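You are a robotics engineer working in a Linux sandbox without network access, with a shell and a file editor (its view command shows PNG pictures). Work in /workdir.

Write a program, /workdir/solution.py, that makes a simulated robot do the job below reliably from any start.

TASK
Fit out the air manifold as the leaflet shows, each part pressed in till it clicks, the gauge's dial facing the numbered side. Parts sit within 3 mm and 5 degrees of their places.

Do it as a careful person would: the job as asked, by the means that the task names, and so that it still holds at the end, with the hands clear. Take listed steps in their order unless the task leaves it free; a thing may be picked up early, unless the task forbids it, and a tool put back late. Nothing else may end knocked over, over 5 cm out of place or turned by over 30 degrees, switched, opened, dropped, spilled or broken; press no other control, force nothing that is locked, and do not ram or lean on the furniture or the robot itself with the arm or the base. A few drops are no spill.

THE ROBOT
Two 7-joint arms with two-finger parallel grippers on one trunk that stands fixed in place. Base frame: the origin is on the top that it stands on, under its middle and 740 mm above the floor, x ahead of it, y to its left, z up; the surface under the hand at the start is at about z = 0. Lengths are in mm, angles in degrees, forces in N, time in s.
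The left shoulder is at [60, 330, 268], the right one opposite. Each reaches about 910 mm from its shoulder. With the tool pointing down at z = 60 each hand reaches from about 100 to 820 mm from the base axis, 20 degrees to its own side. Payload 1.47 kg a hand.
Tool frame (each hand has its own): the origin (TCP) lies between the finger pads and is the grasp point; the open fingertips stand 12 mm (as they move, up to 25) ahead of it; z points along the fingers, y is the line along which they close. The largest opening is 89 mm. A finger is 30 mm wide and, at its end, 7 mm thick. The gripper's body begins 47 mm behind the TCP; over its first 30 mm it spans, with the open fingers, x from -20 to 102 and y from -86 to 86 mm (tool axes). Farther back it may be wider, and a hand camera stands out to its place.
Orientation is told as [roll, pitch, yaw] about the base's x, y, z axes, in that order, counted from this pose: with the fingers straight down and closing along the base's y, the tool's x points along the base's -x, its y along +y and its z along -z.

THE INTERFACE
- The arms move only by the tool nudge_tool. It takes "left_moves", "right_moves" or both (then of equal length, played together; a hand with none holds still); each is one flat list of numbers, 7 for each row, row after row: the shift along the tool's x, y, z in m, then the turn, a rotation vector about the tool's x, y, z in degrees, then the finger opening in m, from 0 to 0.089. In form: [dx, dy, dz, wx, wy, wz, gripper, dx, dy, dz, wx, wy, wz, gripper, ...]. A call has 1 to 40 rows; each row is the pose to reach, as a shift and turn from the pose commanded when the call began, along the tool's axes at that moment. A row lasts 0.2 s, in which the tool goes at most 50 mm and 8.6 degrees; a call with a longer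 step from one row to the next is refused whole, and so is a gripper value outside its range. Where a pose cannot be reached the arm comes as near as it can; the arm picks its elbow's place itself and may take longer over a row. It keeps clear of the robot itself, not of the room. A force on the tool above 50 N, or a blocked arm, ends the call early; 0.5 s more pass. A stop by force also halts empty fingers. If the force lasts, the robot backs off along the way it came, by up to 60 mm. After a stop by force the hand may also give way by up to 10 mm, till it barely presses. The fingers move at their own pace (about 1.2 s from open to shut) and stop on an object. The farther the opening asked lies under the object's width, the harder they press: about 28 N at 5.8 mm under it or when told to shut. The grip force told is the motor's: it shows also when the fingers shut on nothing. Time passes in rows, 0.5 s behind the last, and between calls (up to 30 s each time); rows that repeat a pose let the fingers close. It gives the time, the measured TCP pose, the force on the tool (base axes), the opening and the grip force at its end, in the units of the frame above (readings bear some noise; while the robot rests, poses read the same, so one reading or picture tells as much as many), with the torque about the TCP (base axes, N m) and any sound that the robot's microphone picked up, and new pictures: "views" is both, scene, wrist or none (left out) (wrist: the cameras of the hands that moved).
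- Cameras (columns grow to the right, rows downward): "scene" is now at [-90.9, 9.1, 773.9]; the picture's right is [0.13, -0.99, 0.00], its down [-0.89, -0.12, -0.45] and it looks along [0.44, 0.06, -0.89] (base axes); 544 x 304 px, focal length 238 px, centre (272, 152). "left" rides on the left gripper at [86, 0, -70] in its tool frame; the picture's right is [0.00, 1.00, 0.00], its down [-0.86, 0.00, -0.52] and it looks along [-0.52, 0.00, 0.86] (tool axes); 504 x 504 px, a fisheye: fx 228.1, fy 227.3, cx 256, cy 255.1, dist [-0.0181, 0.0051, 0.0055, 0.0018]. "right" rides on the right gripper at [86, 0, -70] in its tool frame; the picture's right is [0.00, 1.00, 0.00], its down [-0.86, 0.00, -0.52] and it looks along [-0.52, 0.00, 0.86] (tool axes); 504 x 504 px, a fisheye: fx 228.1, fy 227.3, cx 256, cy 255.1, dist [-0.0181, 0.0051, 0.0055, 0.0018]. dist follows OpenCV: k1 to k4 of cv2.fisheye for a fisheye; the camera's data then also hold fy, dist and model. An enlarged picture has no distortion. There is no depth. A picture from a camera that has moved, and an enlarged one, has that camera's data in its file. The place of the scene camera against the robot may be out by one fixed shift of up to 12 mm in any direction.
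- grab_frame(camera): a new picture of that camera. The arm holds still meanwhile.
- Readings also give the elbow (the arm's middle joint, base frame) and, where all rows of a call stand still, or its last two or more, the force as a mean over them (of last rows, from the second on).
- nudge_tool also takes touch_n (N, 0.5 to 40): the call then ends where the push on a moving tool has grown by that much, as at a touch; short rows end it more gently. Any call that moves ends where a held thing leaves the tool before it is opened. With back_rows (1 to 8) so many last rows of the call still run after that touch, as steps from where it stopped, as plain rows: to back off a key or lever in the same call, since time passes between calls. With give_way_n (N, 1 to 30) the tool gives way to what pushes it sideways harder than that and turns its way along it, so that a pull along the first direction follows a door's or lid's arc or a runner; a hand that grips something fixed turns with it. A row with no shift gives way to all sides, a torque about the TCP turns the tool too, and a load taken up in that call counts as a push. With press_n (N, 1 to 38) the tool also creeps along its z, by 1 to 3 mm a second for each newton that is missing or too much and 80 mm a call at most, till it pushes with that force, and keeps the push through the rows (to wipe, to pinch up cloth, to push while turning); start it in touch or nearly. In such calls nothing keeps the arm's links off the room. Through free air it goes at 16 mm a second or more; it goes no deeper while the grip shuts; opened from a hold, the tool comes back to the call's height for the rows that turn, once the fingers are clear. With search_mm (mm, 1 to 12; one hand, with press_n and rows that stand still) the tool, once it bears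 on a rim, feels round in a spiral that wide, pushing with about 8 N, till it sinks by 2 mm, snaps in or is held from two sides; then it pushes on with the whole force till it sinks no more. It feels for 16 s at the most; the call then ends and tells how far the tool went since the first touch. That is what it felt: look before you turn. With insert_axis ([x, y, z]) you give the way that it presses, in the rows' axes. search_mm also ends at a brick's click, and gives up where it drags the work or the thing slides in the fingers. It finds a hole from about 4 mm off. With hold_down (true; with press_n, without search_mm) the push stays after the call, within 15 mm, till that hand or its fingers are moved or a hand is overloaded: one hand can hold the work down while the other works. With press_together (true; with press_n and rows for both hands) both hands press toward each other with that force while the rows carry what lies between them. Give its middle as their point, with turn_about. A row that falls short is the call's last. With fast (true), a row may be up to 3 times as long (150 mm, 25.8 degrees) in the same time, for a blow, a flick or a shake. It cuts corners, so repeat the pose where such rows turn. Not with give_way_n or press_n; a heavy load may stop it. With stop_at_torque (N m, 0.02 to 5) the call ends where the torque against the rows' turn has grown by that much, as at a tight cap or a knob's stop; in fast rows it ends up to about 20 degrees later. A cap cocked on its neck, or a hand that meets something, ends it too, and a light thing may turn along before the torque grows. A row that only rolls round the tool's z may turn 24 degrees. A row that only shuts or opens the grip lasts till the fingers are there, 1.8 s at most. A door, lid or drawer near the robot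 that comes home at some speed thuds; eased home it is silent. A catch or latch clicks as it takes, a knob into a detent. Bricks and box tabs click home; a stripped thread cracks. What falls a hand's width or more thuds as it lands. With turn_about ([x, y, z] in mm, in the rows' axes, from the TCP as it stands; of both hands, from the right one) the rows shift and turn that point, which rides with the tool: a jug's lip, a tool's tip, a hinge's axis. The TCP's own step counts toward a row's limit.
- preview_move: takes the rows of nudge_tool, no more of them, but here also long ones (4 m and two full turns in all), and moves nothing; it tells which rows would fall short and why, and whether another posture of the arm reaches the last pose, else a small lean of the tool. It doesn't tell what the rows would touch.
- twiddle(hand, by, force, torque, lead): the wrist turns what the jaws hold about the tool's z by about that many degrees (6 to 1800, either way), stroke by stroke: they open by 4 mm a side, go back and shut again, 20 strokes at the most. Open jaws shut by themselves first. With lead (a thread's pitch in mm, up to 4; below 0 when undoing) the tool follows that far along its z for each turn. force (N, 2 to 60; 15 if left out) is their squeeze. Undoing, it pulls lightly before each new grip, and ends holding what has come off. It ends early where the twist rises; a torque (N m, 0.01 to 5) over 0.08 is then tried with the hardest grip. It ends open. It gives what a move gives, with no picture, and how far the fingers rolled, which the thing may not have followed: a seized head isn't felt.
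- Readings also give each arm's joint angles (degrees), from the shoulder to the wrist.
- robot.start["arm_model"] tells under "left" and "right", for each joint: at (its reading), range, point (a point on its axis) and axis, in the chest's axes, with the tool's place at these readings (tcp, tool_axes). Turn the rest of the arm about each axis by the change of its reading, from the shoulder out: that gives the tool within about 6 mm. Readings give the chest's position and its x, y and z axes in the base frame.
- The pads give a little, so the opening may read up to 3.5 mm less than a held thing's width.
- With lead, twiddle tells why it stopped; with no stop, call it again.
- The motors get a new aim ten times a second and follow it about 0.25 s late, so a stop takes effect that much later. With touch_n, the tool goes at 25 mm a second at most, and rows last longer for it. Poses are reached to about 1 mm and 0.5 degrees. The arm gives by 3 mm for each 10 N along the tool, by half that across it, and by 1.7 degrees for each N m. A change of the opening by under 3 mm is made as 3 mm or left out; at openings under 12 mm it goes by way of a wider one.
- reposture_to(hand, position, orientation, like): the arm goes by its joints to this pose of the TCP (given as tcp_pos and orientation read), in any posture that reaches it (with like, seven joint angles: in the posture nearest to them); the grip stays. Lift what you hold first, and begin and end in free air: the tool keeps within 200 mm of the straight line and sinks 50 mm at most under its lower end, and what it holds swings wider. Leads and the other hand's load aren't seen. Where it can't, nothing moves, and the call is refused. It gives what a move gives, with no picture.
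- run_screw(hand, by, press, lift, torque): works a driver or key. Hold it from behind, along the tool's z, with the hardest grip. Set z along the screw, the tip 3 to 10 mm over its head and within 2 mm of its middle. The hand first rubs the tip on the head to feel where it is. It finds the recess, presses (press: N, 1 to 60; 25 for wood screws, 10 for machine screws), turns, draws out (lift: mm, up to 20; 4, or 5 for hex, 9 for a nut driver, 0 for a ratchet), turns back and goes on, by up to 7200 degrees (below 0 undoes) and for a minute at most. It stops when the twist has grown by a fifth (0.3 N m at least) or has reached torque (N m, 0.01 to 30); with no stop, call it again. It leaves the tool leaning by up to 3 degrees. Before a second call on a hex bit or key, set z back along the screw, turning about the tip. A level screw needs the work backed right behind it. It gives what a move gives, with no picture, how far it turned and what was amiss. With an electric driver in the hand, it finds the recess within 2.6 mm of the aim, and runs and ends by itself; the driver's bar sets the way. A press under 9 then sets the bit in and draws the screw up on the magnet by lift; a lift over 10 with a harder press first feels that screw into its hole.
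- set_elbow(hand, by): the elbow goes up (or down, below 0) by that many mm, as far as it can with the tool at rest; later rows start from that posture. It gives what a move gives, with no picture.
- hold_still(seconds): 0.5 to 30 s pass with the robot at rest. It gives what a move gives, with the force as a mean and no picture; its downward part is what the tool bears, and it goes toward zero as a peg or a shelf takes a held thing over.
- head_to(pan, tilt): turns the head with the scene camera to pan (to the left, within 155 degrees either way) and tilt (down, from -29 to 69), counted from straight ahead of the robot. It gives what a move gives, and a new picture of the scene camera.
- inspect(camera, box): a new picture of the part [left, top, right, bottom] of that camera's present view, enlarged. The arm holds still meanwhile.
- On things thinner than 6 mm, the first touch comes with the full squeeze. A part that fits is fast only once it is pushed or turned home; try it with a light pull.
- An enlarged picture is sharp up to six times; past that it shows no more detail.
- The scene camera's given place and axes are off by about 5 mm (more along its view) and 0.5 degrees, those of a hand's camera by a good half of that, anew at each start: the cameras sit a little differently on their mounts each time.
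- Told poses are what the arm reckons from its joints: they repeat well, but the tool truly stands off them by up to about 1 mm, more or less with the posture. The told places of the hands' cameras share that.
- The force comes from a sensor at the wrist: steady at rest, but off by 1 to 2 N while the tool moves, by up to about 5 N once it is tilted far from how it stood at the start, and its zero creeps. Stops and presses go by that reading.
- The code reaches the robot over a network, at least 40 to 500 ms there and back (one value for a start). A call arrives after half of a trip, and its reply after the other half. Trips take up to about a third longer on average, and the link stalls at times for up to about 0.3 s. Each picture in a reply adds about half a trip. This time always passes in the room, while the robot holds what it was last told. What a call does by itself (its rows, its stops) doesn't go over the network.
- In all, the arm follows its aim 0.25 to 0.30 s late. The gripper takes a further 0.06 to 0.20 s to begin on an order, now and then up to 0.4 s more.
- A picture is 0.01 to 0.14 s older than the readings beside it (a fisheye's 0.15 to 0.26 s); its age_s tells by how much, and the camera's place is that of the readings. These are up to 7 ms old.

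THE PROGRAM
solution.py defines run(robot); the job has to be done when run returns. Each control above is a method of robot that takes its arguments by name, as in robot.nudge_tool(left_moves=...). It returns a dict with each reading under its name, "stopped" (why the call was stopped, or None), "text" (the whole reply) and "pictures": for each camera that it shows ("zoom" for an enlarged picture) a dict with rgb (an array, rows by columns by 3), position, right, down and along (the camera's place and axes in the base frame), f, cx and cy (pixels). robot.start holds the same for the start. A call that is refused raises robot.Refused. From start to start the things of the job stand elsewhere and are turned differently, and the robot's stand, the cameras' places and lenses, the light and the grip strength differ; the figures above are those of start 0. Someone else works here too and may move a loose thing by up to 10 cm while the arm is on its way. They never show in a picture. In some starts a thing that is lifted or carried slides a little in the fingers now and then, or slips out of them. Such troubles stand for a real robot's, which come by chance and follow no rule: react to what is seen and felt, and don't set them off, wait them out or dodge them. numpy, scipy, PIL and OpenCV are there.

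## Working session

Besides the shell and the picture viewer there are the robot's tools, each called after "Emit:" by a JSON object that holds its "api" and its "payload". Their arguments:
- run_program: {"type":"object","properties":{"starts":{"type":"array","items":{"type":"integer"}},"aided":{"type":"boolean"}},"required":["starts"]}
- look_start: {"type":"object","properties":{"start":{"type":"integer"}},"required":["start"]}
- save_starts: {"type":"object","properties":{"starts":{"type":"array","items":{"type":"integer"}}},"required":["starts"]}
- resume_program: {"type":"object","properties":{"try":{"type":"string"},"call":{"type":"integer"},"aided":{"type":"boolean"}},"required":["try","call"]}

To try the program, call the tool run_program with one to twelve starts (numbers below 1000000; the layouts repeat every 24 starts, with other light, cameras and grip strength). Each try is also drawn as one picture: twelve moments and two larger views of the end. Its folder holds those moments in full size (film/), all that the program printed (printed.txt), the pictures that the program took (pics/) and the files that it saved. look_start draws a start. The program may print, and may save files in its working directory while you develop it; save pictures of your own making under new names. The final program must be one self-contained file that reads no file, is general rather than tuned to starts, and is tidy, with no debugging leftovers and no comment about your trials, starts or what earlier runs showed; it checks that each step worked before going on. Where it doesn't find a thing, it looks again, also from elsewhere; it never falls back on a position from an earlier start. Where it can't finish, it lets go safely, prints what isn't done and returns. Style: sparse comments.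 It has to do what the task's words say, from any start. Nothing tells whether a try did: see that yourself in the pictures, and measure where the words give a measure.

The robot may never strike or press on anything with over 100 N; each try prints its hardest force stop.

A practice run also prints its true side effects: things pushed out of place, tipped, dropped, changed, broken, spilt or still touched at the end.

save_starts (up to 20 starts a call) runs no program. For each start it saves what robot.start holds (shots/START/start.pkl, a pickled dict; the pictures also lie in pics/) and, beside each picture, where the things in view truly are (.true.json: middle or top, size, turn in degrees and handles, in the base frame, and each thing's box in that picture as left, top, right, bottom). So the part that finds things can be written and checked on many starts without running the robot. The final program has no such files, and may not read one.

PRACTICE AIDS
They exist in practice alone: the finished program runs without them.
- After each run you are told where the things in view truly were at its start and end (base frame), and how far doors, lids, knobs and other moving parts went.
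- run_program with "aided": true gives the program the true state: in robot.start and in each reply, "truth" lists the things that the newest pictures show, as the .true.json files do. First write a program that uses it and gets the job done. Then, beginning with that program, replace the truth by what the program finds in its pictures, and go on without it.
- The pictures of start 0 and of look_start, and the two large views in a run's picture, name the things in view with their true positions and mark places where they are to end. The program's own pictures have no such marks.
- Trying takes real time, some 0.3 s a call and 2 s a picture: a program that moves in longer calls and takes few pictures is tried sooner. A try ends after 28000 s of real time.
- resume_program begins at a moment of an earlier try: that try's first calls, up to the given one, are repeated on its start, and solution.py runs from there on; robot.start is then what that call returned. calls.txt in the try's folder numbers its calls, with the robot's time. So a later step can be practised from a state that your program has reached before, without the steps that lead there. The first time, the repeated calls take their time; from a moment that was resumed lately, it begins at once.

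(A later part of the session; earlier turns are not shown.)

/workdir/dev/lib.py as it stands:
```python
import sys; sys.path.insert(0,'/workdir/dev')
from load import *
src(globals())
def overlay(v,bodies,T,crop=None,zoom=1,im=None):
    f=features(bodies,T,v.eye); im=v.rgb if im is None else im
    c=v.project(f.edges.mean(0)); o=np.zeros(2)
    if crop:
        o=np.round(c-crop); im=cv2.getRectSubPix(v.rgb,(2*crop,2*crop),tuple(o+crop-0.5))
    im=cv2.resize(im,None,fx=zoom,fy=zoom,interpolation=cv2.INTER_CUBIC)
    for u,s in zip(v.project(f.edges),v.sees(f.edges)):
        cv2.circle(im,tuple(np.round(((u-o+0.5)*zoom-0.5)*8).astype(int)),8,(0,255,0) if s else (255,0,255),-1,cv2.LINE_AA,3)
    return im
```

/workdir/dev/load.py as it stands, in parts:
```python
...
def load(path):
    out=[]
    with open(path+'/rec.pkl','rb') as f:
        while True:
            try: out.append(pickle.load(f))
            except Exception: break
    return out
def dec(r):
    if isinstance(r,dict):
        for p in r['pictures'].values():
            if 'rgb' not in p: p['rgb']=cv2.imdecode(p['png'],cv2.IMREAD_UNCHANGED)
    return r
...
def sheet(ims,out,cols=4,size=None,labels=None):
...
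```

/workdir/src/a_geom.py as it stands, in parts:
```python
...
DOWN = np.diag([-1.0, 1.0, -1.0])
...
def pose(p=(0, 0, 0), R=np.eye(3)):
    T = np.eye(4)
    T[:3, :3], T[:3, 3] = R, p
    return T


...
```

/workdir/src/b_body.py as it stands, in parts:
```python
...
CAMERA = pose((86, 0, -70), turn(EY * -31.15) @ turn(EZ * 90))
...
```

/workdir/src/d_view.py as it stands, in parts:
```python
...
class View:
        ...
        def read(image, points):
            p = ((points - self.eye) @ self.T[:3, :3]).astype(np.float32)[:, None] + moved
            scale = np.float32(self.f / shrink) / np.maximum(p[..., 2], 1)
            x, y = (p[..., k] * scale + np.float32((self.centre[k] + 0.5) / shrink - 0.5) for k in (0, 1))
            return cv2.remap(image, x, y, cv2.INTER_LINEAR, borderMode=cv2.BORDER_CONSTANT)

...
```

Emit:
{"api": "run_program", "payload": {"starts": [0,1,2,3,4,5,6,7,8,9,10,11], "aided": true}}

```text
start 0: the program ran to its end; ended at 105 s after 61 calls; force stops 0; side effects: none; picture: runs/016_start0/film.png
truly, at the start (base frame, mm): red manifold block middle [325.0, 78.0, 19.0], turned -90.0 degrees; large brass cartridge middle [62.0, 116.0, 12.0], turned 179.0 degrees; blue release collet middle [103.0, -56.0, 9.0], turned -129.0 degrees; large brass cartridge middle [435.0, 51.0, 12.0], turned 80.0 degrees; blue release collet middle [249.0, -248.0, 9.0], turned 31.0 degrees; small brass cartridge middle [186.0, 288.0, 12.0], turned 177.0 degrees; orange release collet middle [120.0, 207.0, 9.0], turned -18.0 degrees; large brass cartridge middle [538.0, 312.0, 12.0], turned -25.0 degrees; blue release collet middle [393.0, -37.0, 9.0], turned 138.0 degrees; small brass cartridge middle [430.0, 101.0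, 12.0], turned -32.0 degrees; orange release collet middle [167.0, 86.0, 9.0], turned 77.0 degrees; push-in hose tail middle [259.0, -49.0, 9.0], turned -134.0 degrees; push-in hose tail middle [443.0, -18.0, 9.0], turned -12.0 degrees; yellow blanking stopper middle [409.0, -147.0, 10.0], turned -91.0 degrees; sintered bronze silencer middle [230.0, 360.0, 8.0], turned -82.0 degrees; black pressure gauge middle [382.0, -221.0, 10.0], turned -51.0 degrees
truly, at the end (base frame, mm): red manifold block middle [325.0, 78.0, 19.0], turned -90.0 degrees; large brass cartridge middle [62.0, 116.0, 12.0], turned 179.0 degrees; blue release collet middle [103.0, -56.0, 9.0], turned -129.0 degrees; large brass cartridge middle [435.0, 51.0, 12.0], turned 80.0 degrees; blue release collet middle [249.0, -248.0, 9.0], turned 31.0 degrees; small brass cartridge middle [186.0, 288.0, 12.0], turned 177.0 degrees; orange release collet middle [120.0, 207.0, 9.0], turned -18.0 degrees; large brass cartridge middle [538.0, 312.0, 12.0], turned -25.0 degrees; blue release collet middle [393.0, -37.0, 9.0], turned 138.0 degrees; small brass cartridge middle [430.0, 101.0, 12.0], turned -32.0 degrees; orange release collet middle [167.0, 86.0, 9.0], turned 77.0 degrees; push-in hose tail middle [259.0, -49.0, 9.0], turned -134.0 degrees; push-in hose tail middle [443.0, -18.0, 9.0], turned -12.0 degrees; yellow blanking stopper middle [409.0, -147.0, 10.0], turned -91.0 degrees; sintered bronze silencer middle [230.0, 360.0, 8.0], turned -82.0 degrees; black pressure gauge middle [382.0, -221.0, 10.0], turned -51.0 degrees

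start 1: the program ran to its end; ended at 80 s after 63 calls; force stops 0; side effects: none; picture: runs/016_start1/film.png
truly, at the start (base frame, mm): red manifold block middle [325.0, 178.0, 19.0], turned -90.0 degrees; large brass cartridge middle [477.0, 445.0, 12.0], turned 18.0 degrees; blue release collet middle [164.0, 2.0, 9.0], turned -53.0 degrees; large brass cartridge middle [403.0, 426.0, 12.0], turned -116.0 degrees; blue release collet middle [164.0, 328.0, 9.0], turned -14.0 degrees; small brass cartridge middle [225.0, 471.0, 12.0], turned -132.0 degrees; orange release collet middle [134.0, 148.0, 9.0], turned 142.0 degrees; large brass cartridge middle [113.0, 417.0, 12.0], turned 132.0 degrees; blue release collet middle [134.0, 243.0, 9.0], turned 78.0 degrees; small brass cartridge middle [248.0, 296.0, 12.0], turned 35.0 degrees; orange release collet middle [412.0, 128.0, 9.0], turned -59.0 degrees; push-in hose tail middle [395.0, 77.0, 9.0], turned -134.0 degrees; push-in hose tail middle [404.0, 267.0, 9.0], turned -157.0 degrees; yellow blanking stopper middle [271.0, -121.0, 10.0], turned 153.0 degrees; sintered bronze silencer middle [354.0, 347.0, 29.0], turned 160.0 degrees; black pressure gauge middle [423.0, 178.0, 10.0], turned -162.0 degrees
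truly, at the end (base frame, mm): red manifold block middle [325.0, 178.0, 19.0], turned -90.0 degrees; large brass cartridge middle [477.0, 445.0, 12.0], turned 18.0 degrees; blue release collet middle [164.0, 2.0, 9.0], turned -53.0 degrees; large brass cartridge middle [403.0, 426.0, 12.0], turned -116.0 degrees; blue release collet middle [164.0, 328.0, 9.0], turned -14.0 degrees; small brass cartridge middle [225.0, 471.0, 12.0], turned -132.0 degrees; orange release collet middle [134.0, 148.0, 9.0], turned 142.0 degrees; large brass cartridge middle [113.0, 417.0, 12.0], turned 132.0 degrees; blue release collet middle [134.0, 243.0, 9.0], turned 78.0 degrees; small brass cartridge middle [248.0, 296.0, 12.0], turned 35.0 degrees; orange release collet middle [412.0, 128.0, 9.0], turned -59.0 degrees; push-in hose tail middle [395.0, 77.0, 9.0], turned -134.0 degrees; push-in hose tail middle [404.0, 267.0, 9.0], turned -157.0 degrees; yellow blanking stopper middle [271.0, -121.0, 10.0], turned 153.0 degrees; sintered bronze silencer middle [354.0, 347.0, 29.0], turned 160.0 degrees; black pressure gauge middle [423.0, 178.0, 10.0], turned -162.0 degrees

start 2: the program ran to its end; ended at 72 s after 59 calls; force stops 0; side effects: none; picture: runs/016_start2/film.png
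truly, at the start (base frame, mm): red manifold block middle [335.0, 145.0, 19.0], turned -88.0 degrees; large brass cartridge middle [149.0, 167.0, 12.0], turned 129.0 degrees; blue release collet middle [163.0, 114.0, 9.0], turned 135.0 degrees; large brass cartridge middle [287.0, 416.0, 12.0], turned -67.0 degrees; blue release collet middle [79.0, 117.0, 9.0], turned -147.0 degrees; small brass cartridge middle [116.0, 262.0, 12.0], turned -77.0 degrees; orange release collet middle [405.0, 238.0, 9.0], turned 165.0 degrees; large brass cartridge middle [460.0, 351.0, 12.0], turned 141.0 degrees; blue release collet middle [417.0, 23.0, 9.0], turned -56.0 degrees; small brass cartridge middle [409.0, 79.0, 12.0], turned 155.0 degrees; orange release collet middle [198.0, -199.0, 9.0], turned 59.0 degrees; push-in hose tail middle [122.0, -55.0, 9.0], turned 24.0 degrees; push-in hose tail middle [143.0, -112.0, 9.0], turned -134.0 degrees; yellow blanking stopper middle [152.0, -192.0, 10.0], turned 70.0 degrees; sintered bronze silencer middle [179.0, 269.0, 8.0], turned 35.0 degrees; black pressure gauge middle [392.0, -59.0, 37.0], turned 42.0 degrees
truly, at the end (base frame, mm): red manifold block middle [335.0, 145.0, 19.0], turned -88.0 degrees; large brass cartridge middle [149.0, 167.0, 12.0], turned 129.0 degrees; blue release collet middle [163.0, 114.0, 9.0], turned 135.0 degrees; large brass cartridge middle [287.0, 416.0, 12.0], turned -67.0 degrees; blue release collet middle [79.0, 117.0, 9.0], turned -147.0 degrees; small brass cartridge middle [116.0, 262.0, 12.0], turned -77.0 degrees; orange release collet middle [405.0, 238.0, 9.0], turned 165.0 degrees; large brass cartridge middle [460.0, 351.0, 12.0], turned 141.0 degrees; blue release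 collet middle [417.0, 23.0, 9.0], turned -56.0 degrees; small brass cartridge middle [409.0, 79.0, 12.0], turned 155.0 degrees; orange release collet middle [198.0, -199.0, 9.0], turned 59.0 degrees; push-in hose tail middle [122.0, -55.0, 9.0], turned 24.0 degrees; push-in hose tail middle [143.0, -112.0, 9.0], turned -134.0 degrees; yellow blanking stopper middle [152.0, -192.0, 10.0], turned 70.0 degrees; sintered bronze silencer middle [179.0, 269.0, 8.0], turned 35.0 degrees; black pressure gauge middle [392.0, -59.0, 37.0], turned 42.0 degrees

start 3: the program ran to its end; ended at 74 s after 59 calls; force stops 0; side effects: none; picture: runs/016_start3/film.png
truly, at the start (base frame, mm): red manifold block middle [340.0, 59.0, 19.0], turned 84.0 degrees; large brass cartridge middle [447.0, 306.0, 12.0], turned -146.0 degrees; blue release collet middle [438.0, 251.0, 9.0], turned 123.0 degrees; large brass cartridge middle [124.0, 130.0, 12.0], turned 87.0 degrees; blue release collet middle [236.0, 156.0, 10.0], turned 130.0 degrees; small brass cartridge middle [61.0, 248.0, 12.0], turned -117.0 degrees; orange release collet middle [329.0, 376.0, 9.0], turned 162.0 degrees; large brass cartridge middle [222.0, 360.0, 12.0], turned 87.0 degrees; blue release collet middle [233.0, -246.0, 9.0], turned -51.0 degrees; small brass cartridge middle [468.0, 88.0, 12.0], turned 85.0 degrees; orange release collet middle [144.0, 53.0, 9.0], turned 105.0 degrees; push-in hose tail middle [108.0, -171.0, 9.0], turned -56.0 degrees; push-in hose tail middle [421.0, -58.0, 9.0], turned 153.0 degrees; yellow blanking stopper middle [106.0, -20.0, 10.0], turned 100.0 degrees; sintered bronze silencer middle [160.0, 235.0, 8.0], turned 63.0 degrees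; black pressure gauge middle [310.0, -230.0, 10.0], turned -116.0 degrees
truly, at the end (base frame, mm): red manifold block middle [340.0, 59.0, 19.0], turned 84.0 degrees; large brass cartridge middle [447.0, 306.0, 12.0], turned -146.0 degrees; blue release collet middle [438.0, 251.0, 9.0], turned 123.0 degrees; large brass cartridge middle [124.0, 130.0, 12.0], turned 87.0 degrees; blue release collet middle [236.0, 156.0, 10.0], turned 130.0 degrees; small brass cartridge middle [61.0, 248.0, 12.0], turned -117.0 degrees; orange release collet middle [329.0, 376.0, 9.0], turned 162.0 degrees; large brass cartridge middle [222.0, 360.0, 12.0], turned 87.0 degrees; blue release collet middle [233.0, -246.0, 9.0], turned -51.0 degrees; small brass cartridge middle [468.0, 88.0, 12.0], turned 85.0 degrees; orange release collet middle [144.0, 53.0, 9.0], turned 105.0 degrees; push-in hose tail middle [108.0, -171.0, 9.0], turned -56.0 degrees; push-in hose tail middle [421.0, -58.0, 9.0], turned 153.0 degrees; yellow blanking stopper middle [106.0, -20.0, 10.0], turned 100.0 degrees; sintered bronze silencer middle [160.0, 235.0, 8.0], turned 63.0 degrees; black pressure gauge middle [310.0, -230.0, 10.0], turned -116.0 degrees

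start 4: the program ran to its end; ended at 94 s after 60 calls; force stops 0; side effects: none; picture: runs/016_start4/film.png
truly, at the start (base frame, mm): red manifold block middle [321.0, 66.0, 19.0], turned -92.0 degrees; large brass cartridge middle [237.0, 372.0, 12.0], turned -33.0 degrees; blue release collet middle [403.0, 42.0, 9.0], turned -59.0 degrees; large brass cartridge middle [499.0, 323.0, 12.0], turned 148.0 degrees; blue release collet middle [88.0, 0.0, 9.0], turned -135.0 degrees; small brass cartridge middle [45.0, 138.0, 12.0], turned 142.0 degrees; orange release collet middle [166.0, -2.0, 9.0], turned 89.0 degrees; large brass cartridge middle [404.0, 119.0, 12.0], turned -169.0 degrees; blue release collet middle [105.0, -133.0, 9.0], turned 44.0 degrees; small brass cartridge middle [195.0, 197.0, 12.0], turned 70.0 degrees; orange release collet middle [414.0, -89.0, 9.0], turned -42.0 degrees; push-in hose tail middle [372.0, -232.0, 9.0], turned 100.0 degrees; push-in hose tail middle [102.0, 64.0, 9.0], turned 106.0 degrees; yellow blanking stopper middle [103.0, -211.0, 10.0], turned -128.0 degrees; sintered bronze silencer middle [411.0, 276.0, 8.0], turned 142.0 degrees; black pressure gauge middle [419.0, -169.0, 10.0], turned -47.0 degrees
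truly, at the end (base frame, mm): red manifold block middle [321.0, 66.0, 19.0], turned -92.0 degrees; large brass cartridge middle [237.0, 372.0, 12.0], turned -33.0 degrees; blue release collet middle [403.0, 42.0, 9.0], turned -59.0 degrees; large brass cartridge middle [499.0, 323.0, 12.0], turned 148.0 degrees; blue release collet middle [88.0, 0.0, 9.0], turned -135.0 degrees; small brass cartridge middle [45.0, 138.0, 12.0], turned 142.0 degrees; orange release collet middle [166.0, -2.0, 9.0], turned 89.0 degrees; large brass cartridge middle [404.0, 119.0, 12.0], turned -169.0 degrees; blue release collet middle [105.0, -133.0, 9.0], turned 44.0 degrees; small brass cartridge middle [195.0, 197.0, 12.0], turned 70.0 degrees; orange release collet middle [414.0, -89.0, 9.0], turned -42.0 degrees; push-in hose tail middle [372.0, -232.0, 9.0], turned 100.0 degrees; push-in hose tail middle [102.0, 64.0, 9.0], turned 106.0 degrees; yellow blanking stopper middle [103.0, -211.0, 10.0], turned -128.0 degrees; sintered bronze silencer middle [411.0, 276.0, 8.0], turned 142.0 degrees; black pressure gauge middle [419.0, -169.0, 10.0], turned -47.0 degrees

start 5: the program ran to its end; ended at 70 s after 56 calls; force stops 0; side effects: none; picture: runs/016_start5/film.png
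truly, at the start (base frame, mm): red manifold block middle [384.0, 78.0, 19.0], turned -77.0 degrees; large brass cartridge middle [371.0, 358.0, 12.0], turned 128.0 degrees; blue release collet middle [178.0, 19.0, 9.0], turned 11.0 degrees; large brass cartridge middle [291.0, 81.0, 12.0], turned -14.0 degrees; blue release collet middle [149.0, 147.0, 9.0], turned 24.0 degrees; small brass cartridge middle [499.0, 315.0, 12.0], turned 179.0 degrees; orange release collet middle [158.0, -30.0, 9.0], turned 135.0 degrees; large brass cartridge middle [13.0, 144.0, 12.0], turned -50.0 degrees; blue release collet middle [427.0, -163.0, 9.0], turned -145.0 degrees; small brass cartridge middle [452.0, 297.0, 12.0], turned -146.0 degrees; orange release collet middle [290.0, 14.0, 9.0], turned 34.0 degrees; push-in hose tail middle [88.0, 105.0, 9.0], turned 73.0 degrees; push-in hose tail middle [90.0, -66.0, 9.0], turned 11.0 degrees; yellow blanking stopper middle [78.0, -196.0, 10.0], turned 8.0 degrees; sintered bronze silencer middle [252.0, 369.0, 8.0], turned -104.0 degrees; black pressure gauge middle [401.0, -64.0, 10.0], turned -168.0 degrees
truly, at the end (base frame, mm): red manifold block middle [384.0, 78.0, 19.0], turned -77.0 degrees; large brass cartridge middle [371.0, 358.0, 12.0], turned 128.0 degrees; blue release collet middle [178.0, 19.0, 9.0], turned 11.0 degrees; large brass cartridge middle [291.0, 81.0, 12.0], turned -14.0 degrees; blue release collet middle [149.0, 147.0, 9.0], turned 24.0 degrees; small brass cartridge middle [499.0, 315.0, 12.0], turned 179.0 degrees; orange release collet middle [158.0, -30.0, 9.0], turned 135.0 degrees; large brass cartridge middle [13.0, 144.0, 12.0], turned -50.0 degrees; blue release collet middle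 [427.0, -163.0, 9.0], turned -145.0 degrees; small brass cartridge middle [452.0, 297.0, 12.0], turned -146.0 degrees; orange release collet middle [290.0, 14.0, 9.0], turned 34.0 degrees; push-in hose tail middle [88.0, 105.0, 9.0], turned 73.0 degrees; push-in hose tail middle [90.0, -66.0, 9.0], turned 11.0 degrees; yellow blanking stopper middle [78.0, -196.0, 10.0], turned 8.0 degrees; sintered bronze silencer middle [252.0, 369.0, 8.0], turned -104.0 degrees; black pressure gauge middle [401.0, -64.0, 10.0], turned -168.0 degrees

start 6: the program ran to its end; ended at 83 s after 61 calls; force stops 0; side effects: none; picture: runs/016_start6/film.png
truly, at the start (base frame, mm): red manifold block middle [322.0, 289.0, 19.0], turned -92.0 degrees; large brass cartridge middle [135.0, 560.0, 12.0], turned 36.0 degrees; blue release collet middle [420.0, 241.0, 9.0], turned 126.0 degrees; large brass cartridge middle [336.0, 569.0, 12.0], turned -50.0 degrees; blue release collet middle [113.0, -35.0, 9.0], turned 164.0 degrees; small brass cartridge middle [419.0, 446.0, 12.0], turned 151.0 degrees; orange release collet middle [419.0, 123.0, 9.0], turned -28.0 degrees; large brass cartridge middle [433.0, 549.0, 12.0], turned 30.0 degrees; blue release collet middle [135.0, 151.0, 9.0], turned -123.0 degrees; small brass cartridge middle [405.0, 498.0, 12.0], turned -128.0 degrees; orange release collet middle [164.0, 267.0, 9.0], turned -8.0 degrees; push-in hose tail middle [74.0, 193.0, 9.0], turned 23.0 degrees; push-in hose tail middle [402.0, 348.0, 9.0], turned 166.0 degrees; yellow blanking stopper middle [291.0, 153.0, 10.0], turned -16.0 degrees; sintered bronze silencer middle [60.0, 478.0, 8.0], turned -72.0 degrees; black pressure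 gauge middle [435.0, 22.0, 10.0], turned -166.0 degrees
truly, at the end (base frame, mm): red manifold block middle [322.0, 289.0, 19.0], turned -92.0 degrees; large brass cartridge middle [135.0, 560.0, 12.0], turned 36.0 degrees; blue release collet middle [420.0, 241.0, 9.0], turned 126.0 degrees; large brass cartridge middle [336.0, 569.0, 12.0], turned -50.0 degrees; blue release collet middle [113.0, -35.0, 9.0], turned 164.0 degrees; small brass cartridge middle [419.0, 446.0, 12.0], turned 151.0 degrees; orange release collet middle [419.0, 123.0, 9.0], turned -28.0 degrees; large brass cartridge middle [433.0, 549.0, 12.0], turned 30.0 degrees; blue release collet middle [135.0, 151.0, 9.0], turned -123.0 degrees; small brass cartridge middle [405.0, 498.0, 12.0], turned -128.0 degrees; orange release collet middle [164.0, 267.0, 9.0], turned -8.0 degrees; push-in hose tail middle [74.0, 193.0, 9.0], turned 23.0 degrees; push-in hose tail middle [402.0, 348.0, 9.0], turned 166.0 degrees; yellow blanking stopper middle [291.0, 153.0, 10.0], turned -16.0 degrees; sintered bronze silencer middle [60.0, 478.0, 8.0], turned -72.0 degrees; black pressure gauge middle [435.0, 22.0, 10.0], turned -166.0 degrees

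start 7: the program ran to its end; ended at 88 s after 61 calls; force stops 0; side effects: none; picture: runs/016_start7/film.png
truly, at the start (base frame, mm): red manifold block middle [311.0, 73.0, 19.0], turned -92.0 degrees; large brass cartridge middle [158.0, 244.0, 12.0], turned -4.0 degrees; blue release collet middle [415.0, 163.0, 9.0], turned -65.0 degrees; large brass cartridge middle [289.0, 373.0, 12.0], turned 7.0 degrees; blue release collet middle [420.0, 236.0, 9.0], turned -5.0 degrees; small brass cartridge middle [92.0, 114.0, 12.0], turned -129.0 degrees; orange release collet middle [155.0, 182.0, 9.0], turned 150.0 degrees; large brass cartridge middle [96.0, 207.0, 12.0], turned 62.0 degrees; blue release collet middle [221.0, -241.0, 9.0], turned 6.0 degrees; small brass cartridge middle [499.0, 346.0, 12.0], turned 132.0 degrees; push-in hose tail middle [314.0, -234.0, 9.0], turned -25.0 degrees; push-in hose tail middle [148.0, 58.0, 9.0], turned -145.0 degrees; yellow blanking stopper middle [141.0, -18.0, 10.0], turned 80.0 degrees; sintered bronze silencer middle [396.0, 84.0, 8.0], turned 84.0 degrees; black pressure gauge middle [414.0, 18.0, 10.0], turned -98.0 degrees; air manifold leaflet middle [585.0, 64.0, 133.0], turned -94.0 degrees
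truly, at the end (base frame, mm): red manifold block middle [311.0, 73.0, 19.0], turned -92.0 degrees; large brass cartridge middle [158.0, 244.0, 12.0], turned -4.0 degrees; blue release collet middle [415.0, 163.0, 9.0], turned -65.0 degrees; large brass cartridge middle [289.0, 373.0, 12.0], turned 7.0 degrees; blue release collet middle [420.0, 236.0, 9.0], turned -5.0 degrees; small brass cartridge middle [92.0, 114.0, 12.0], turned -129.0 degrees; orange release collet middle [155.0, 182.0, 9.0], turned 150.0 degrees; large brass cartridge middle [96.0, 207.0, 12.0], turned 62.0 degrees; blue release collet middle [221.0, -241.0, 9.0], turned 6.0 degrees; small brass cartridge middle [499.0, 346.0, 12.0], turned 132.0 degrees; orange release collet middle [81.0, -31.0, 9.0], turned 167.0 degrees; push-in hose tail middle [314.0, -234.0, 9.0], turned -25.0 degrees; push-in hose tail middle [148.0, 58.0, 9.0], turned -145.0 degrees; yellow blanking stopper middle [141.0, -18.0, 10.0], turned 80.0 degrees; sintered bronze silencer middle [396.0, 84.0, 8.0], turned 84.0 degrees; black pressure gauge middle [414.0, 18.0, 10.0], turned -98.0 degrees

start 8: the program ran to its end; ended at 92 s after 60 calls; force stops 0; side effects: none; picture: runs/016_start8/film.png
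truly, at the start (base frame, mm): red manifold block middle [316.0, 81.0, 19.0], turned -91.0 degrees; large brass cartridge middle [162.0, 8.0, 12.0], turned -18.0 degrees; blue release collet middle [124.0, -69.0, 9.0], turned 161.0 degrees; large brass cartridge middle [86.0, 162.0, 12.0], turned -127.0 degrees; blue release collet middle [152.0, 184.0, 9.0], turned 108.0 degrees; small brass cartridge middle [436.0, 286.0, 12.0], turned 16.0 degrees; orange release collet middle [117.0, 73.0, 9.0], turned 107.0 degrees; large brass cartridge middle [414.0, 27.0, 12.0], turned -153.0 degrees; blue release collet middle [425.0, -48.0, 9.0], turned 115.0 degrees; small brass cartridge middle [155.0, 124.0, 12.0], turned -168.0 degrees; orange release collet middle [435.0, -151.0, 9.0], turned -79.0 degrees; push-in hose tail middle [143.0, -240.0, 9.0], turned 156.0 degrees; push-in hose tail middle [266.0, -218.0, 9.0], turned 79.0 degrees; yellow blanking stopper middle [411.0, 141.0, 10.0], turned -121.0 degrees; sintered bronze silencer middle [148.0, 252.0, 8.0], turned 18.0 degrees; black pressure gauge middle [166.0, -102.0, 10.0], turned 161.0 degrees
truly, at the end (base frame, mm): red manifold block middle [316.0, 81.0, 19.0], turned -91.0 degrees; large brass cartridge middle [162.0, 8.0, 12.0], turned -18.0 degrees; blue release collet middle [124.0, -69.0, 9.0], turned 161.0 degrees; large brass cartridge middle [86.0, 162.0, 12.0], turned -127.0 degrees; blue release collet middle [152.0, 184.0, 9.0], turned 108.0 degrees; small brass cartridge middle [436.0, 286.0, 12.0], turned 16.0 degrees; orange release collet middle [117.0, 73.0, 9.0], turned 107.0 degrees; large brass cartridge middle [414.0, 27.0, 12.0], turned -153.0 degrees; blue release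 collet middle [425.0, -48.0, 9.0], turned 115.0 degrees; small brass cartridge middle [155.0, 124.0, 12.0], turned -168.0 degrees; orange release collet middle [435.0, -151.0, 9.0], turned -79.0 degrees; push-in hose tail middle [143.0, -240.0, 9.0], turned 156.0 degrees; push-in hose tail middle [266.0, -218.0, 9.0], turned 79.0 degrees; yellow blanking stopper middle [411.0, 141.0, 10.0], turned -121.0 degrees; sintered bronze silencer middle [148.0, 252.0, 8.0], turned 18.0 degrees; black pressure gauge middle [166.0, -102.0, 10.0], turned 161.0 degrees

start 9: the program ran to its end; ended at 73 s after 63 calls; force stops 0; side effects: none; picture: runs/016_start9/film.png
truly, at the start (base frame, mm): red manifold block middle [315.0, 74.0, 19.0], turned -84.0 degrees; large brass cartridge middle [486.0, 346.0, 12.0], turned 125.0 degrees; blue release collet middle [402.0, 62.0, 9.0], turned -128.0 degrees; large brass cartridge middle [84.0, 130.0, 12.0], turned -100.0 degrees; blue release collet middle [408.0, -232.0, 9.0], turned 82.0 degrees; small brass cartridge middle [108.0, 52.0, 12.0], turned -178.0 degrees; orange release collet middle [149.0, 235.0, 9.0], turned 113.0 degrees; large brass cartridge middle [445.0, 137.0, 12.0], turned 180.0 degrees; blue release collet middle [154.0, 40.0, 9.0], turned 58.0 degrees; small brass cartridge middle [131.0, 108.0, 12.0], turned -128.0 degrees; orange release collet middle [430.0, -72.0, 9.0], turned 174.0 degrees; push-in hose tail middle [99.0, -55.0, 9.0], turned 46.0 degrees; push-in hose tail middle [498.0, -178.0, 9.0], turned 50.0 degrees; yellow blanking stopper middle [166.0, -126.0, 10.0], turned -105.0 degrees; sintered bronze silencer middle [426.0, 252.0, 8.0], turned 174.0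 degrees; black pressure gauge middle [221.0, -209.0, 10.0], turned 71.0 degrees
truly, at the end (base frame, mm): red manifold block middle [315.0, 74.0, 19.0], turned -84.0 degrees; large brass cartridge middle [486.0, 346.0, 12.0], turned 125.0 degrees; blue release collet middle [402.0, 62.0, 9.0], turned -128.0 degrees; large brass cartridge middle [84.0, 130.0, 12.0], turned -100.0 degrees; blue release collet middle [408.0, -232.0, 9.0], turned 82.0 degrees; small brass cartridge middle [108.0, 52.0, 12.0], turned -178.0 degrees; orange release collet middle [149.0, 235.0, 9.0], turned 113.0 degrees; large brass cartridge middle [445.0, 137.0, 12.0], turned 180.0 degrees; blue release collet middle [154.0, 40.0, 9.0], turned 58.0 degrees; small brass cartridge middle [131.0, 108.0, 12.0], turned -128.0 degrees; orange release collet middle [430.0, -72.0, 9.0], turned 174.0 degrees; push-in hose tail middle [99.0, -55.0, 9.0], turned 46.0 degrees; push-in hose tail middle [498.0, -178.0, 9.0], turned 50.0 degrees; yellow blanking stopper middle [166.0, -126.0, 10.0], turned -105.0 degrees; sintered bronze silencer middle [426.0, 252.0, 8.0], turned 174.0 degrees; black pressure gauge middle [221.0, -209.0, 10.0], turned 71.0 degrees

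start 10: the program ran to its end; ended at 70 s after 60 calls; force stops 0; side effects: none; picture: runs/016_start10/film.png
truly, at the start (base frame, mm): red manifold block middle [310.0, 79.0, 19.0], turned -92.0 degrees; large brass cartridge middle [121.0, 255.0, 12.0], turned -60.0 degrees; blue release collet middle [105.0, 57.0, 9.0], turned 93.0 degrees; large brass cartridge middle [409.0, 12.0, 12.0], turned 176.0 degrees; blue release collet middle [330.0, -238.0, 9.0], turned -33.0 degrees; small brass cartridge middle [489.0, 314.0, 12.0], turned -154.0 degrees; orange release collet middle [414.0, 200.0, 9.0], turned 17.0 degrees; large brass cartridge middle [129.0, 111.0, 12.0], turned 104.0 degrees; blue release collet middle [139.0, -75.0, 9.0], turned 26.0 degrees; small brass cartridge middle [419.0, 297.0, 12.0], turned 179.0 degrees; orange release collet middle [162.0, -1.0, 9.0], turned 136.0 degrees; push-in hose tail middle [406.0, 115.0, 9.0], turned 74.0 degrees; push-in hose tail middle [411.0, -93.0, 9.0], turned 117.0 degrees; yellow blanking stopper middle [112.0, -158.0, 10.0], turned 151.0 degrees; sintered bronze silencer middle [218.0, 200.0, 8.0], turned 79.0 degrees; black pressure gauge middle [36.0, -116.0, 10.0], turned -35.0 degrees
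truly, at the end (base frame, mm): red manifold block middle [310.0, 79.0, 19.0], turned -92.0 degrees; large brass cartridge middle [121.0, 255.0, 12.0], turned -60.0 degrees; blue release collet middle [105.0, 57.0, 9.0], turned 93.0 degrees; large brass cartridge middle [409.0, 12.0, 12.0], turned 176.0 degrees; blue release collet middle [330.0, -238.0, 9.0], turned -33.0 degrees; small brass cartridge middle [489.0, 314.0, 12.0], turned -154.0 degrees; orange release collet middle [414.0, 200.0, 9.0], turned 17.0 degrees; large brass cartridge middle [129.0, 111.0, 12.0], turned 104.0 degrees; blue release collet middle [139.0, -75.0, 9.0], turned 26.0 degrees; small brass cartridge middle [419.0, 297.0, 12.0], turned 179.0 degrees; orange release collet middle [162.0, -1.0, 9.0], turned 136.0 degrees; push-in hose tail middle [406.0, 115.0, 9.0], turned 74.0 degrees; push-in hose tail middle [411.0, -93.0, 9.0], turned 117.0 degrees; yellow blanking stopper middle [112.0, -158.0, 10.0], turned 151.0 degrees; sintered bronze silencer middle [218.0, 200.0, 8.0], turned 79.0 degrees; black pressure gauge middle [36.0, -116.0, 10.0], turned -35.0 degrees

start 11: the program ran to its end; ended at 83 s after 58 calls; force stops 0; side effects: none; picture: runs/016_start11/film.png
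truly, at the start (base frame, mm): red manifold block middle [320.0, 384.0, 19.0], turned -88.0 degrees; large brass cartridge middle [143.0, 627.0, 12.0], turned -138.0 degrees; blue release collet middle [72.0, 429.0, 9.0], turned 42.0 degrees; large brass cartridge middle [170.0, 573.0, 12.0], turned -171.0 degrees; blue release collet middle [124.0, 106.0, 9.0], turned -113.0 degrees; small brass cartridge middle [429.0, 563.0, 12.0], turned 18.0 degrees; orange release collet middle [451.0, 227.0, 9.0], turned 44.0 degrees; large brass cartridge middle [445.0, 380.0, 12.0], turned -110.0 degrees; blue release collet middle [176.0, 108.0, 9.0], turned -47.0 degrees; small brass cartridge middle [447.0, 617.0, 12.0], turned 57.0 degrees; orange release collet middle [131.0, 410.0, 9.0], turned 55.0 degrees; push-in hose tail middle [363.0, 260.0, 9.0], turned 64.0 degrees; push-in hose tail middle [404.0, 437.0, 9.0], turned -95.0 degrees; yellow blanking stopper middle [166.0, 198.0, 10.0], turned -105.0 degrees; sintered bronze silencer middle [400.0, 337.0, 8.0], turned 2.0 degrees; black pressure gauge middle [96.0, 191.0, 10.0], turned -30.0 degrees
truly, at the end (base frame, mm): red manifold block middle [320.0, 384.0, 19.0], turned -88.0 degrees; large brass cartridge middle [143.0, 627.0, 12.0], turned -138.0 degrees; blue release collet middle [72.0, 429.0, 9.0], turned 42.0 degrees; large brass cartridge middle [170.0, 573.0, 12.0], turned -171.0 degrees; blue release collet middle [124.0, 106.0, 9.0], turned -113.0 degrees; small brass cartridge middle [429.0, 563.0, 12.0], turned 18.0 degrees; orange release collet middle [451.0, 227.0, 9.0], turned 44.0 degrees; large brass cartridge middle [445.0, 380.0, 12.0], turned -110.0 degrees; blue release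 collet middle [176.0, 108.0, 9.0], turned -47.0 degrees; small brass cartridge middle [447.0, 617.0, 12.0], turned 57.0 degrees; orange release collet middle [131.0, 410.0, 9.0], turned 55.0 degrees; push-in hose tail middle [363.0, 260.0, 9.0], turned 64.0 degrees; push-in hose tail middle [404.0, 437.0, 9.0], turned -95.0 degrees; yellow blanking stopper middle [166.0, 198.0, 10.0], turned -105.0 degrees; sintered bronze silencer middle [400.0, 337.0, 8.0], turned 2.0 degrees; black pressure gauge middle [96.0, 191.0, 10.0], turned -30.0 degrees
```

```bash
cd /workdir && for i in 0 1 2 3 4 5 6 7 8 9 10 11; do echo "== $i"; cut -c1-170 runs/016_start$i/log.txt | grep -v "^calib\|^relief\|^parked"; done; cat > /tmp/s1.py <<'E'
exec(open('/workdir/dev/lib.py').read())
ims=[];lab=[]
for run in ['runs/016_start7','runs/016_start11']:
    for n,k,r,tag in load(run):
        if n=='inspect' and tag in('relief',):
            p=dec(r)['pictures']['zoom']; ims.append(p['rgb']); lab.append(run[-2:]+tag); print(p['rgb'].shape,p['f'],p['position'],p['along'],k['box'])
sheet(ims,'/tmp/a.png',4,0.8,lab)
E
python3 /tmp/s1.py
```

```text
== 0
posture off 18 [-10.3  -0.3  10.6   0.1  -0.7  -0.    0.7] [ 87.2   3.3 -30.9 111.9   1.9  65.2  55.6]
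survey 113.13829469680786 104.5
== 1
survey 86.64977359771729 79.7
== 2
survey 79.93811178207397 71.8
== 3
SHORT 7 preview_move ['left hand would fall short: row 6 (row 6: joint 1, 7 at its end (1 is at the shoulder); short by 0.0 mm and 31.0 degrees; another posture of the ar
posture off 18 [-10.5  -0.   10.8  -0.3  -0.5   0.4   0.5] [ 85.9   1.7 -32.  113.6   1.   64.9  53.5]
survey 88.1398286819458 73.7
== 4
posture off 19 [-11.3  -0.4  11.5   0.3  -0.3  -0.2   0.4] [ 87.5   0.7 -31.  114.7   0.4  64.8  56.3]
survey 104.16262006759644 93.0
== 5
survey 83.35001873970032 69.3
== 6
survey 90.28904032707214 82.4
== 7
survey 97.155353307724 87.1
== 8
SHORT 7 preview_move ['left hand would fall short: row 6 (row 6: joint 1, 2, 7 at its end (1 is at the shoulder); short by 1.0 mm and 25.0 degrees; another posture of the
posture off 19 [-13.7  -0.6  14.2   0.3  -1.2  -0.2   0.9] [ 87.9   2.9 -30.4 112.4   1.6  65.1  56.9]
survey 97.67490673065186 91.6
== 9
SHORT 7 preview_move ['left hand would fall short: row 6 (row 6: joint 1, 2, 7 at its end (1 is at the shoulder); short by 1.0 mm and 70.0 degrees; another posture of the
SHORT 9 preview_move ['left hand would fall short: row 6 (row 6: joint 1, 2, 7 at its end (1 is at the shoulder); short by 1.0 mm and 25.0 degrees; another posture of the
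posture off 21 [-11.   -0.   11.2  -0.   -0.2   0.2   0.1] [ 88.    1.4 -30.6 113.8   0.8  64.9  57.1]
survey 90.15166640281677 72.4
== 10
SHORT 7 preview_move ['left hand would fall short: row 6 (row 6: joint 1, 2, 7 at its end (1 is at the shoulder); short by 1.0 mm and 24.0 degrees; another posture of the
posture off 19 [-10.9  -0.1  11.1   0.1  -0.5  -0.1   0.4] [ 88.4   1.7 -30.2 113.5   1.   65.   57.8]
survey 85.36248183250427 69.8
== 11
survey 93.28783965110779 82.2
(504, 504, 3) 117.5 [ 323.8 -206.3  465. ] [-0.15 -0.37 -0.92] [98, 0, 414, 316]
(504, 504, 3) 117.5 [ 364.3 -248.6  474.7] [-0.15 -0.37 -0.92] [98, 0, 414, 316]
(504, 504, 3) 117.5 [323.1  73.3 464.7] [-0.15 -0.37 -0.92] [98, 0, 414, 316]
(504, 504, 3) 117.5 [364.6  30.7 475.2] [-0.15 -0.37 -0.92] [98, 0, 414, 316]
(504, 504, 3) 117.5 [322.6 352.3 465.4] [-0.14 -0.36 -0.92] [98, 0, 414, 316]
(504, 504, 3) 117.5 [364.8 310.9 475.9] [-0.14 -0.37 -0.92] [98, 0, 414, 316]
(504, 504, 3) 117.5 [323.4 105.5 465.7] [-0.15 -0.36 -0.92] [98, 0, 414, 316]
(504, 504, 3) 117.5 [364.9  62.1 475.9] [-0.15 -0.36 -0.92] [98, 0, 414, 316]
(504, 504, 3) 117.5 [324.2 384.6 465.3] [-0.15 -0.36 -0.92] [98, 0, 414, 316]
(504, 504, 3) 117.5 [365.5 342.  475.4] [-0.15 -0.36 -0.92] [98, 0, 414, 316]
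(504, 504, 3) 117.5 [323.7 664.6 465.3] [-0.15 -0.37 -0.92] [98, 0, 414, 316]
(504, 504, 3) 117.5 [365.1 622.3 475.3] [-0.15 -0.36 -0.92] [98, 0, 414, 316]
```

View /tmp/a.png

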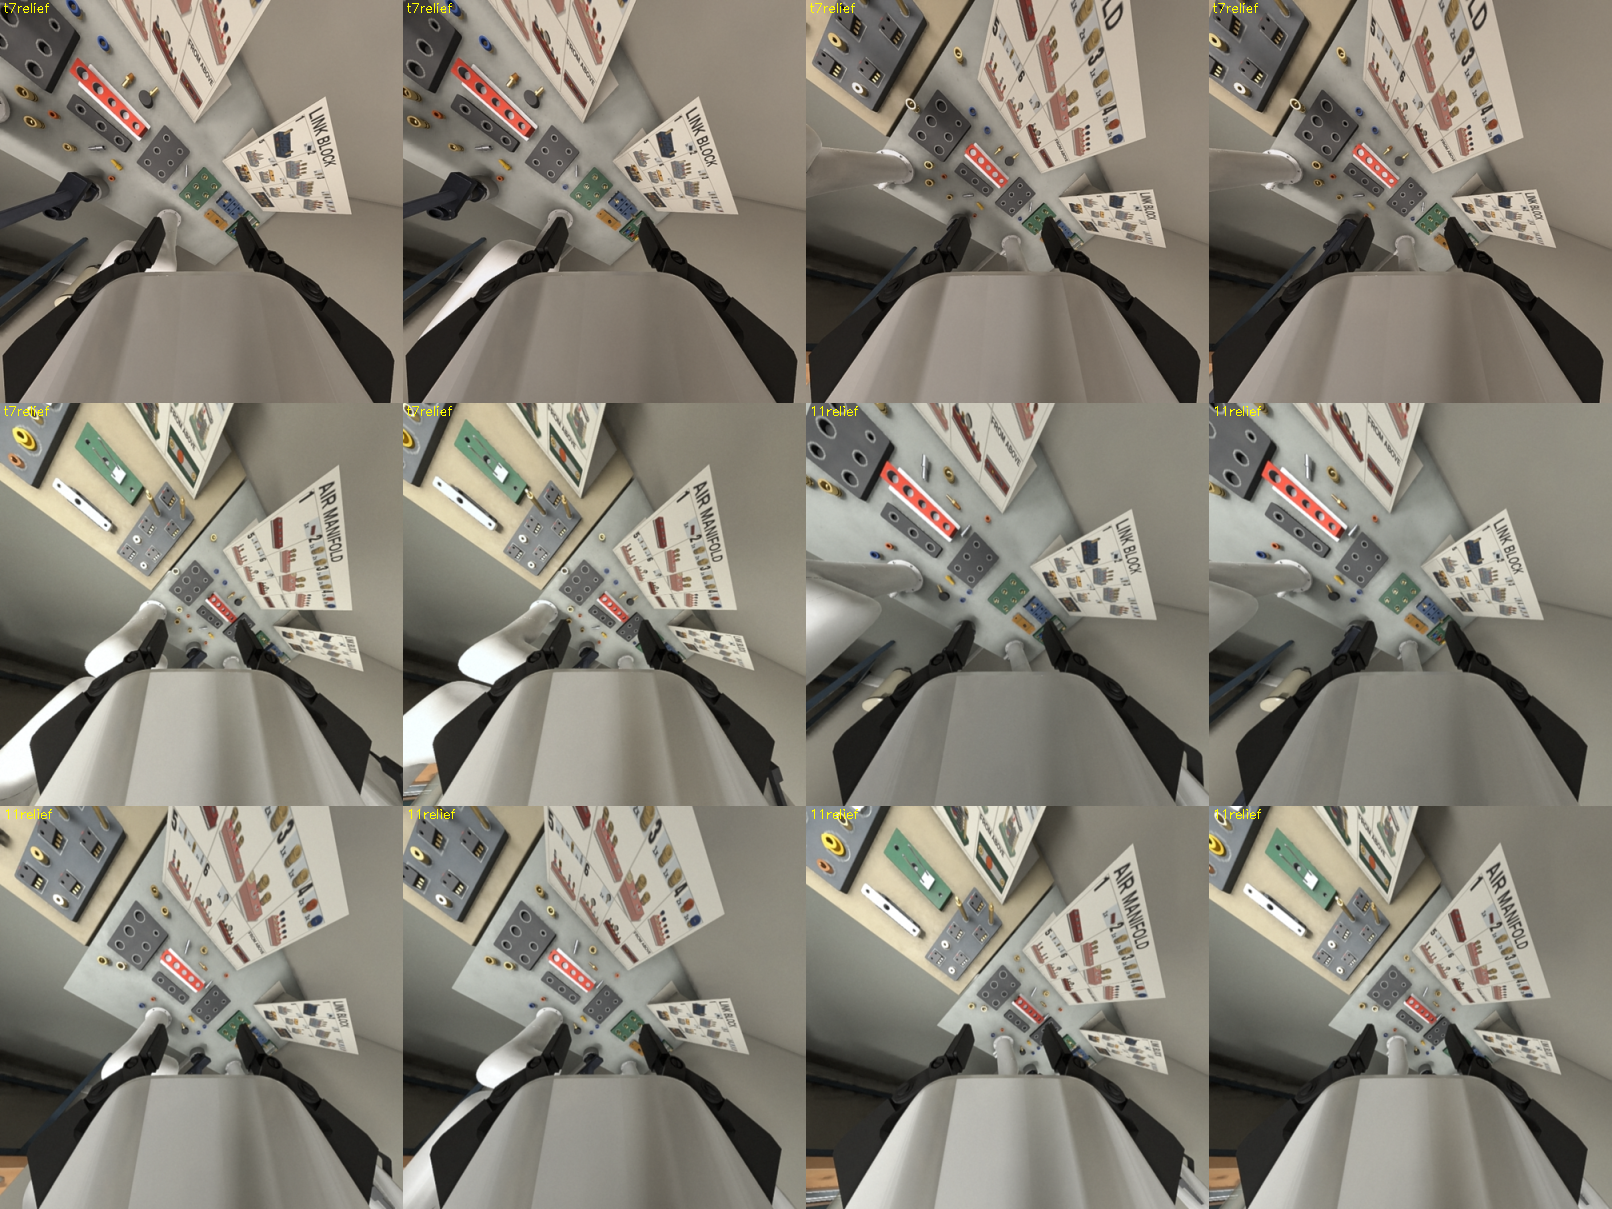

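```bash
cd /workdir && cat > /tmp/s1.py <<'E'
exec(open('/workdir/dev/lib.py').read())
def toolT(r,h): return pose(r[h+'_tcp_pos'],Rotation.from_euler('xyz',r[h+'_orientation'],degrees=True).as_matrix()@DOWN)
ims=[];lab=[];seen=set()
for run in ['runs/016_start7']:
    st={}
    for n,k,r,tag in load(run):
        if isinstance(r,dict): st.update(r)
        if n=='inspect':
            p=dec(r)['pictures']['zoom']; T=toolT(st,k['camera'])@CAMERA
            if tag!='relief': ims.append(p['rgb']); lab.append(tag)
            if tuple(k['box']) not in seen: print(tag,p['rgb'].shape,p['f'],p['cx'],p['cy'],T[:3,:3].T@p['along'],k['box'],r['text'][:100] if not seen else '')
            seen.add(tuple(k['box']))
print({k:v for k,v in p.items() if k not in('rgb','png')})
import pickle
for d in ('runs/013_start0','runs/012_start0','runs/011_start0','runs/010_start0'):
    try: P=pickle.load(open(d+'/pics.pkl','rb'))
    except Exception as e: continue
    for q in P[:8]:
        if q['cam']=='zoom' and 'scene' not in q['tag']:
            p=q['pic']; T=toolT(q['st'],q['tag'].split('@')[1])@CAMERA; print(d,p['f'],p['cx'],p['cy'],T[:3,:3].T@p['along'])
sheet(ims,'/tmp/a.png',4,0.6,lab)
E
python3 /tmp/s1.py
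```

```text
calib (504, 504, 3) 511.1 250.2 434.3 [-0. -0.  1.] [168, 105, 345, 282] 2.24 times; it has an f, cx and cy of its own
calib (504, 504, 3) 506.7 251.8 434.7 [0. 0. 1.] [167, 104, 345, 282] 
calib (504, 504, 3) 504.9 251.8 437.3 [-0.  0.  1.] [167, 103, 345, 281] 
calib (504, 504, 3) 508.4 250.1 439.8 [ 0. -0.  1.] [168, 103, 345, 280] 
calib (504, 504, 3) 509.9 250.2 437.1 [0. 0. 1.] [168, 104, 345, 281] 
calib (504, 504, 3) 508.4 253.6 439.8 [-0.  0.  1.] [167, 103, 344, 280] 
relief (504, 504, 3) 117.5 251.8 251.8 [0. 0. 1.] [98, 0, 414, 316] 
survey (504, 504, 3) 117.5 251.8 251.8 [ 0. -0.  1.] [135, 10, 377, 252] 
{'position': array([ 229.9, -129.9,  346.9]), 'right': array([ 0.5 , -0.87,  0.  ]), 'down': array([-0.6 , -0.34,  0.72]), 'along': array([-0.62, -0.36, -0.69]), 'f': 117.5, 'cx': 251.8, 'cy': 251.8, 'age_s': 0.203}
runs/011_start0 243.6 254.2 252.1 [-0.  0.  1.]
runs/011_start0 243.6 254.2 252.1 [-0.  0.  1.]
runs/011_start0 243.6 254.2 252.1 [-0.  0.  1.]
runs/011_start0 117.5 251.8 251.8 [-0. -0.  1.]
runs/011_start0 243.6 254.2 252.1 [0. 0. 1.]
runs/011_start0 988.4 45.8 521.9 [0. 0. 1.]
runs/011_start0 652.7 251.8 252.2 [-0.  0.  1.]
runs/010_start0 243.4 241.4 373.8 [ 0. -0.  1.]
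runs/010_start0 243.4 241.4 373.8 [ 0. -0.  1.]
runs/010_start0 243.4 241.4 373.8 [ 0. -0.  1.]
runs/010_start0 243.4 241.4 373.8 [ 0. -0.  1.]
runs/010_start0 243.4 241.4 373.8 [ 0. -0.  1.]
runs/010_start0 312.1 669.0 669.0 [ 0. -0.  1.]
runs/010_start0 312.1 669.0 669.0 [ 0. -0.  1.]
```

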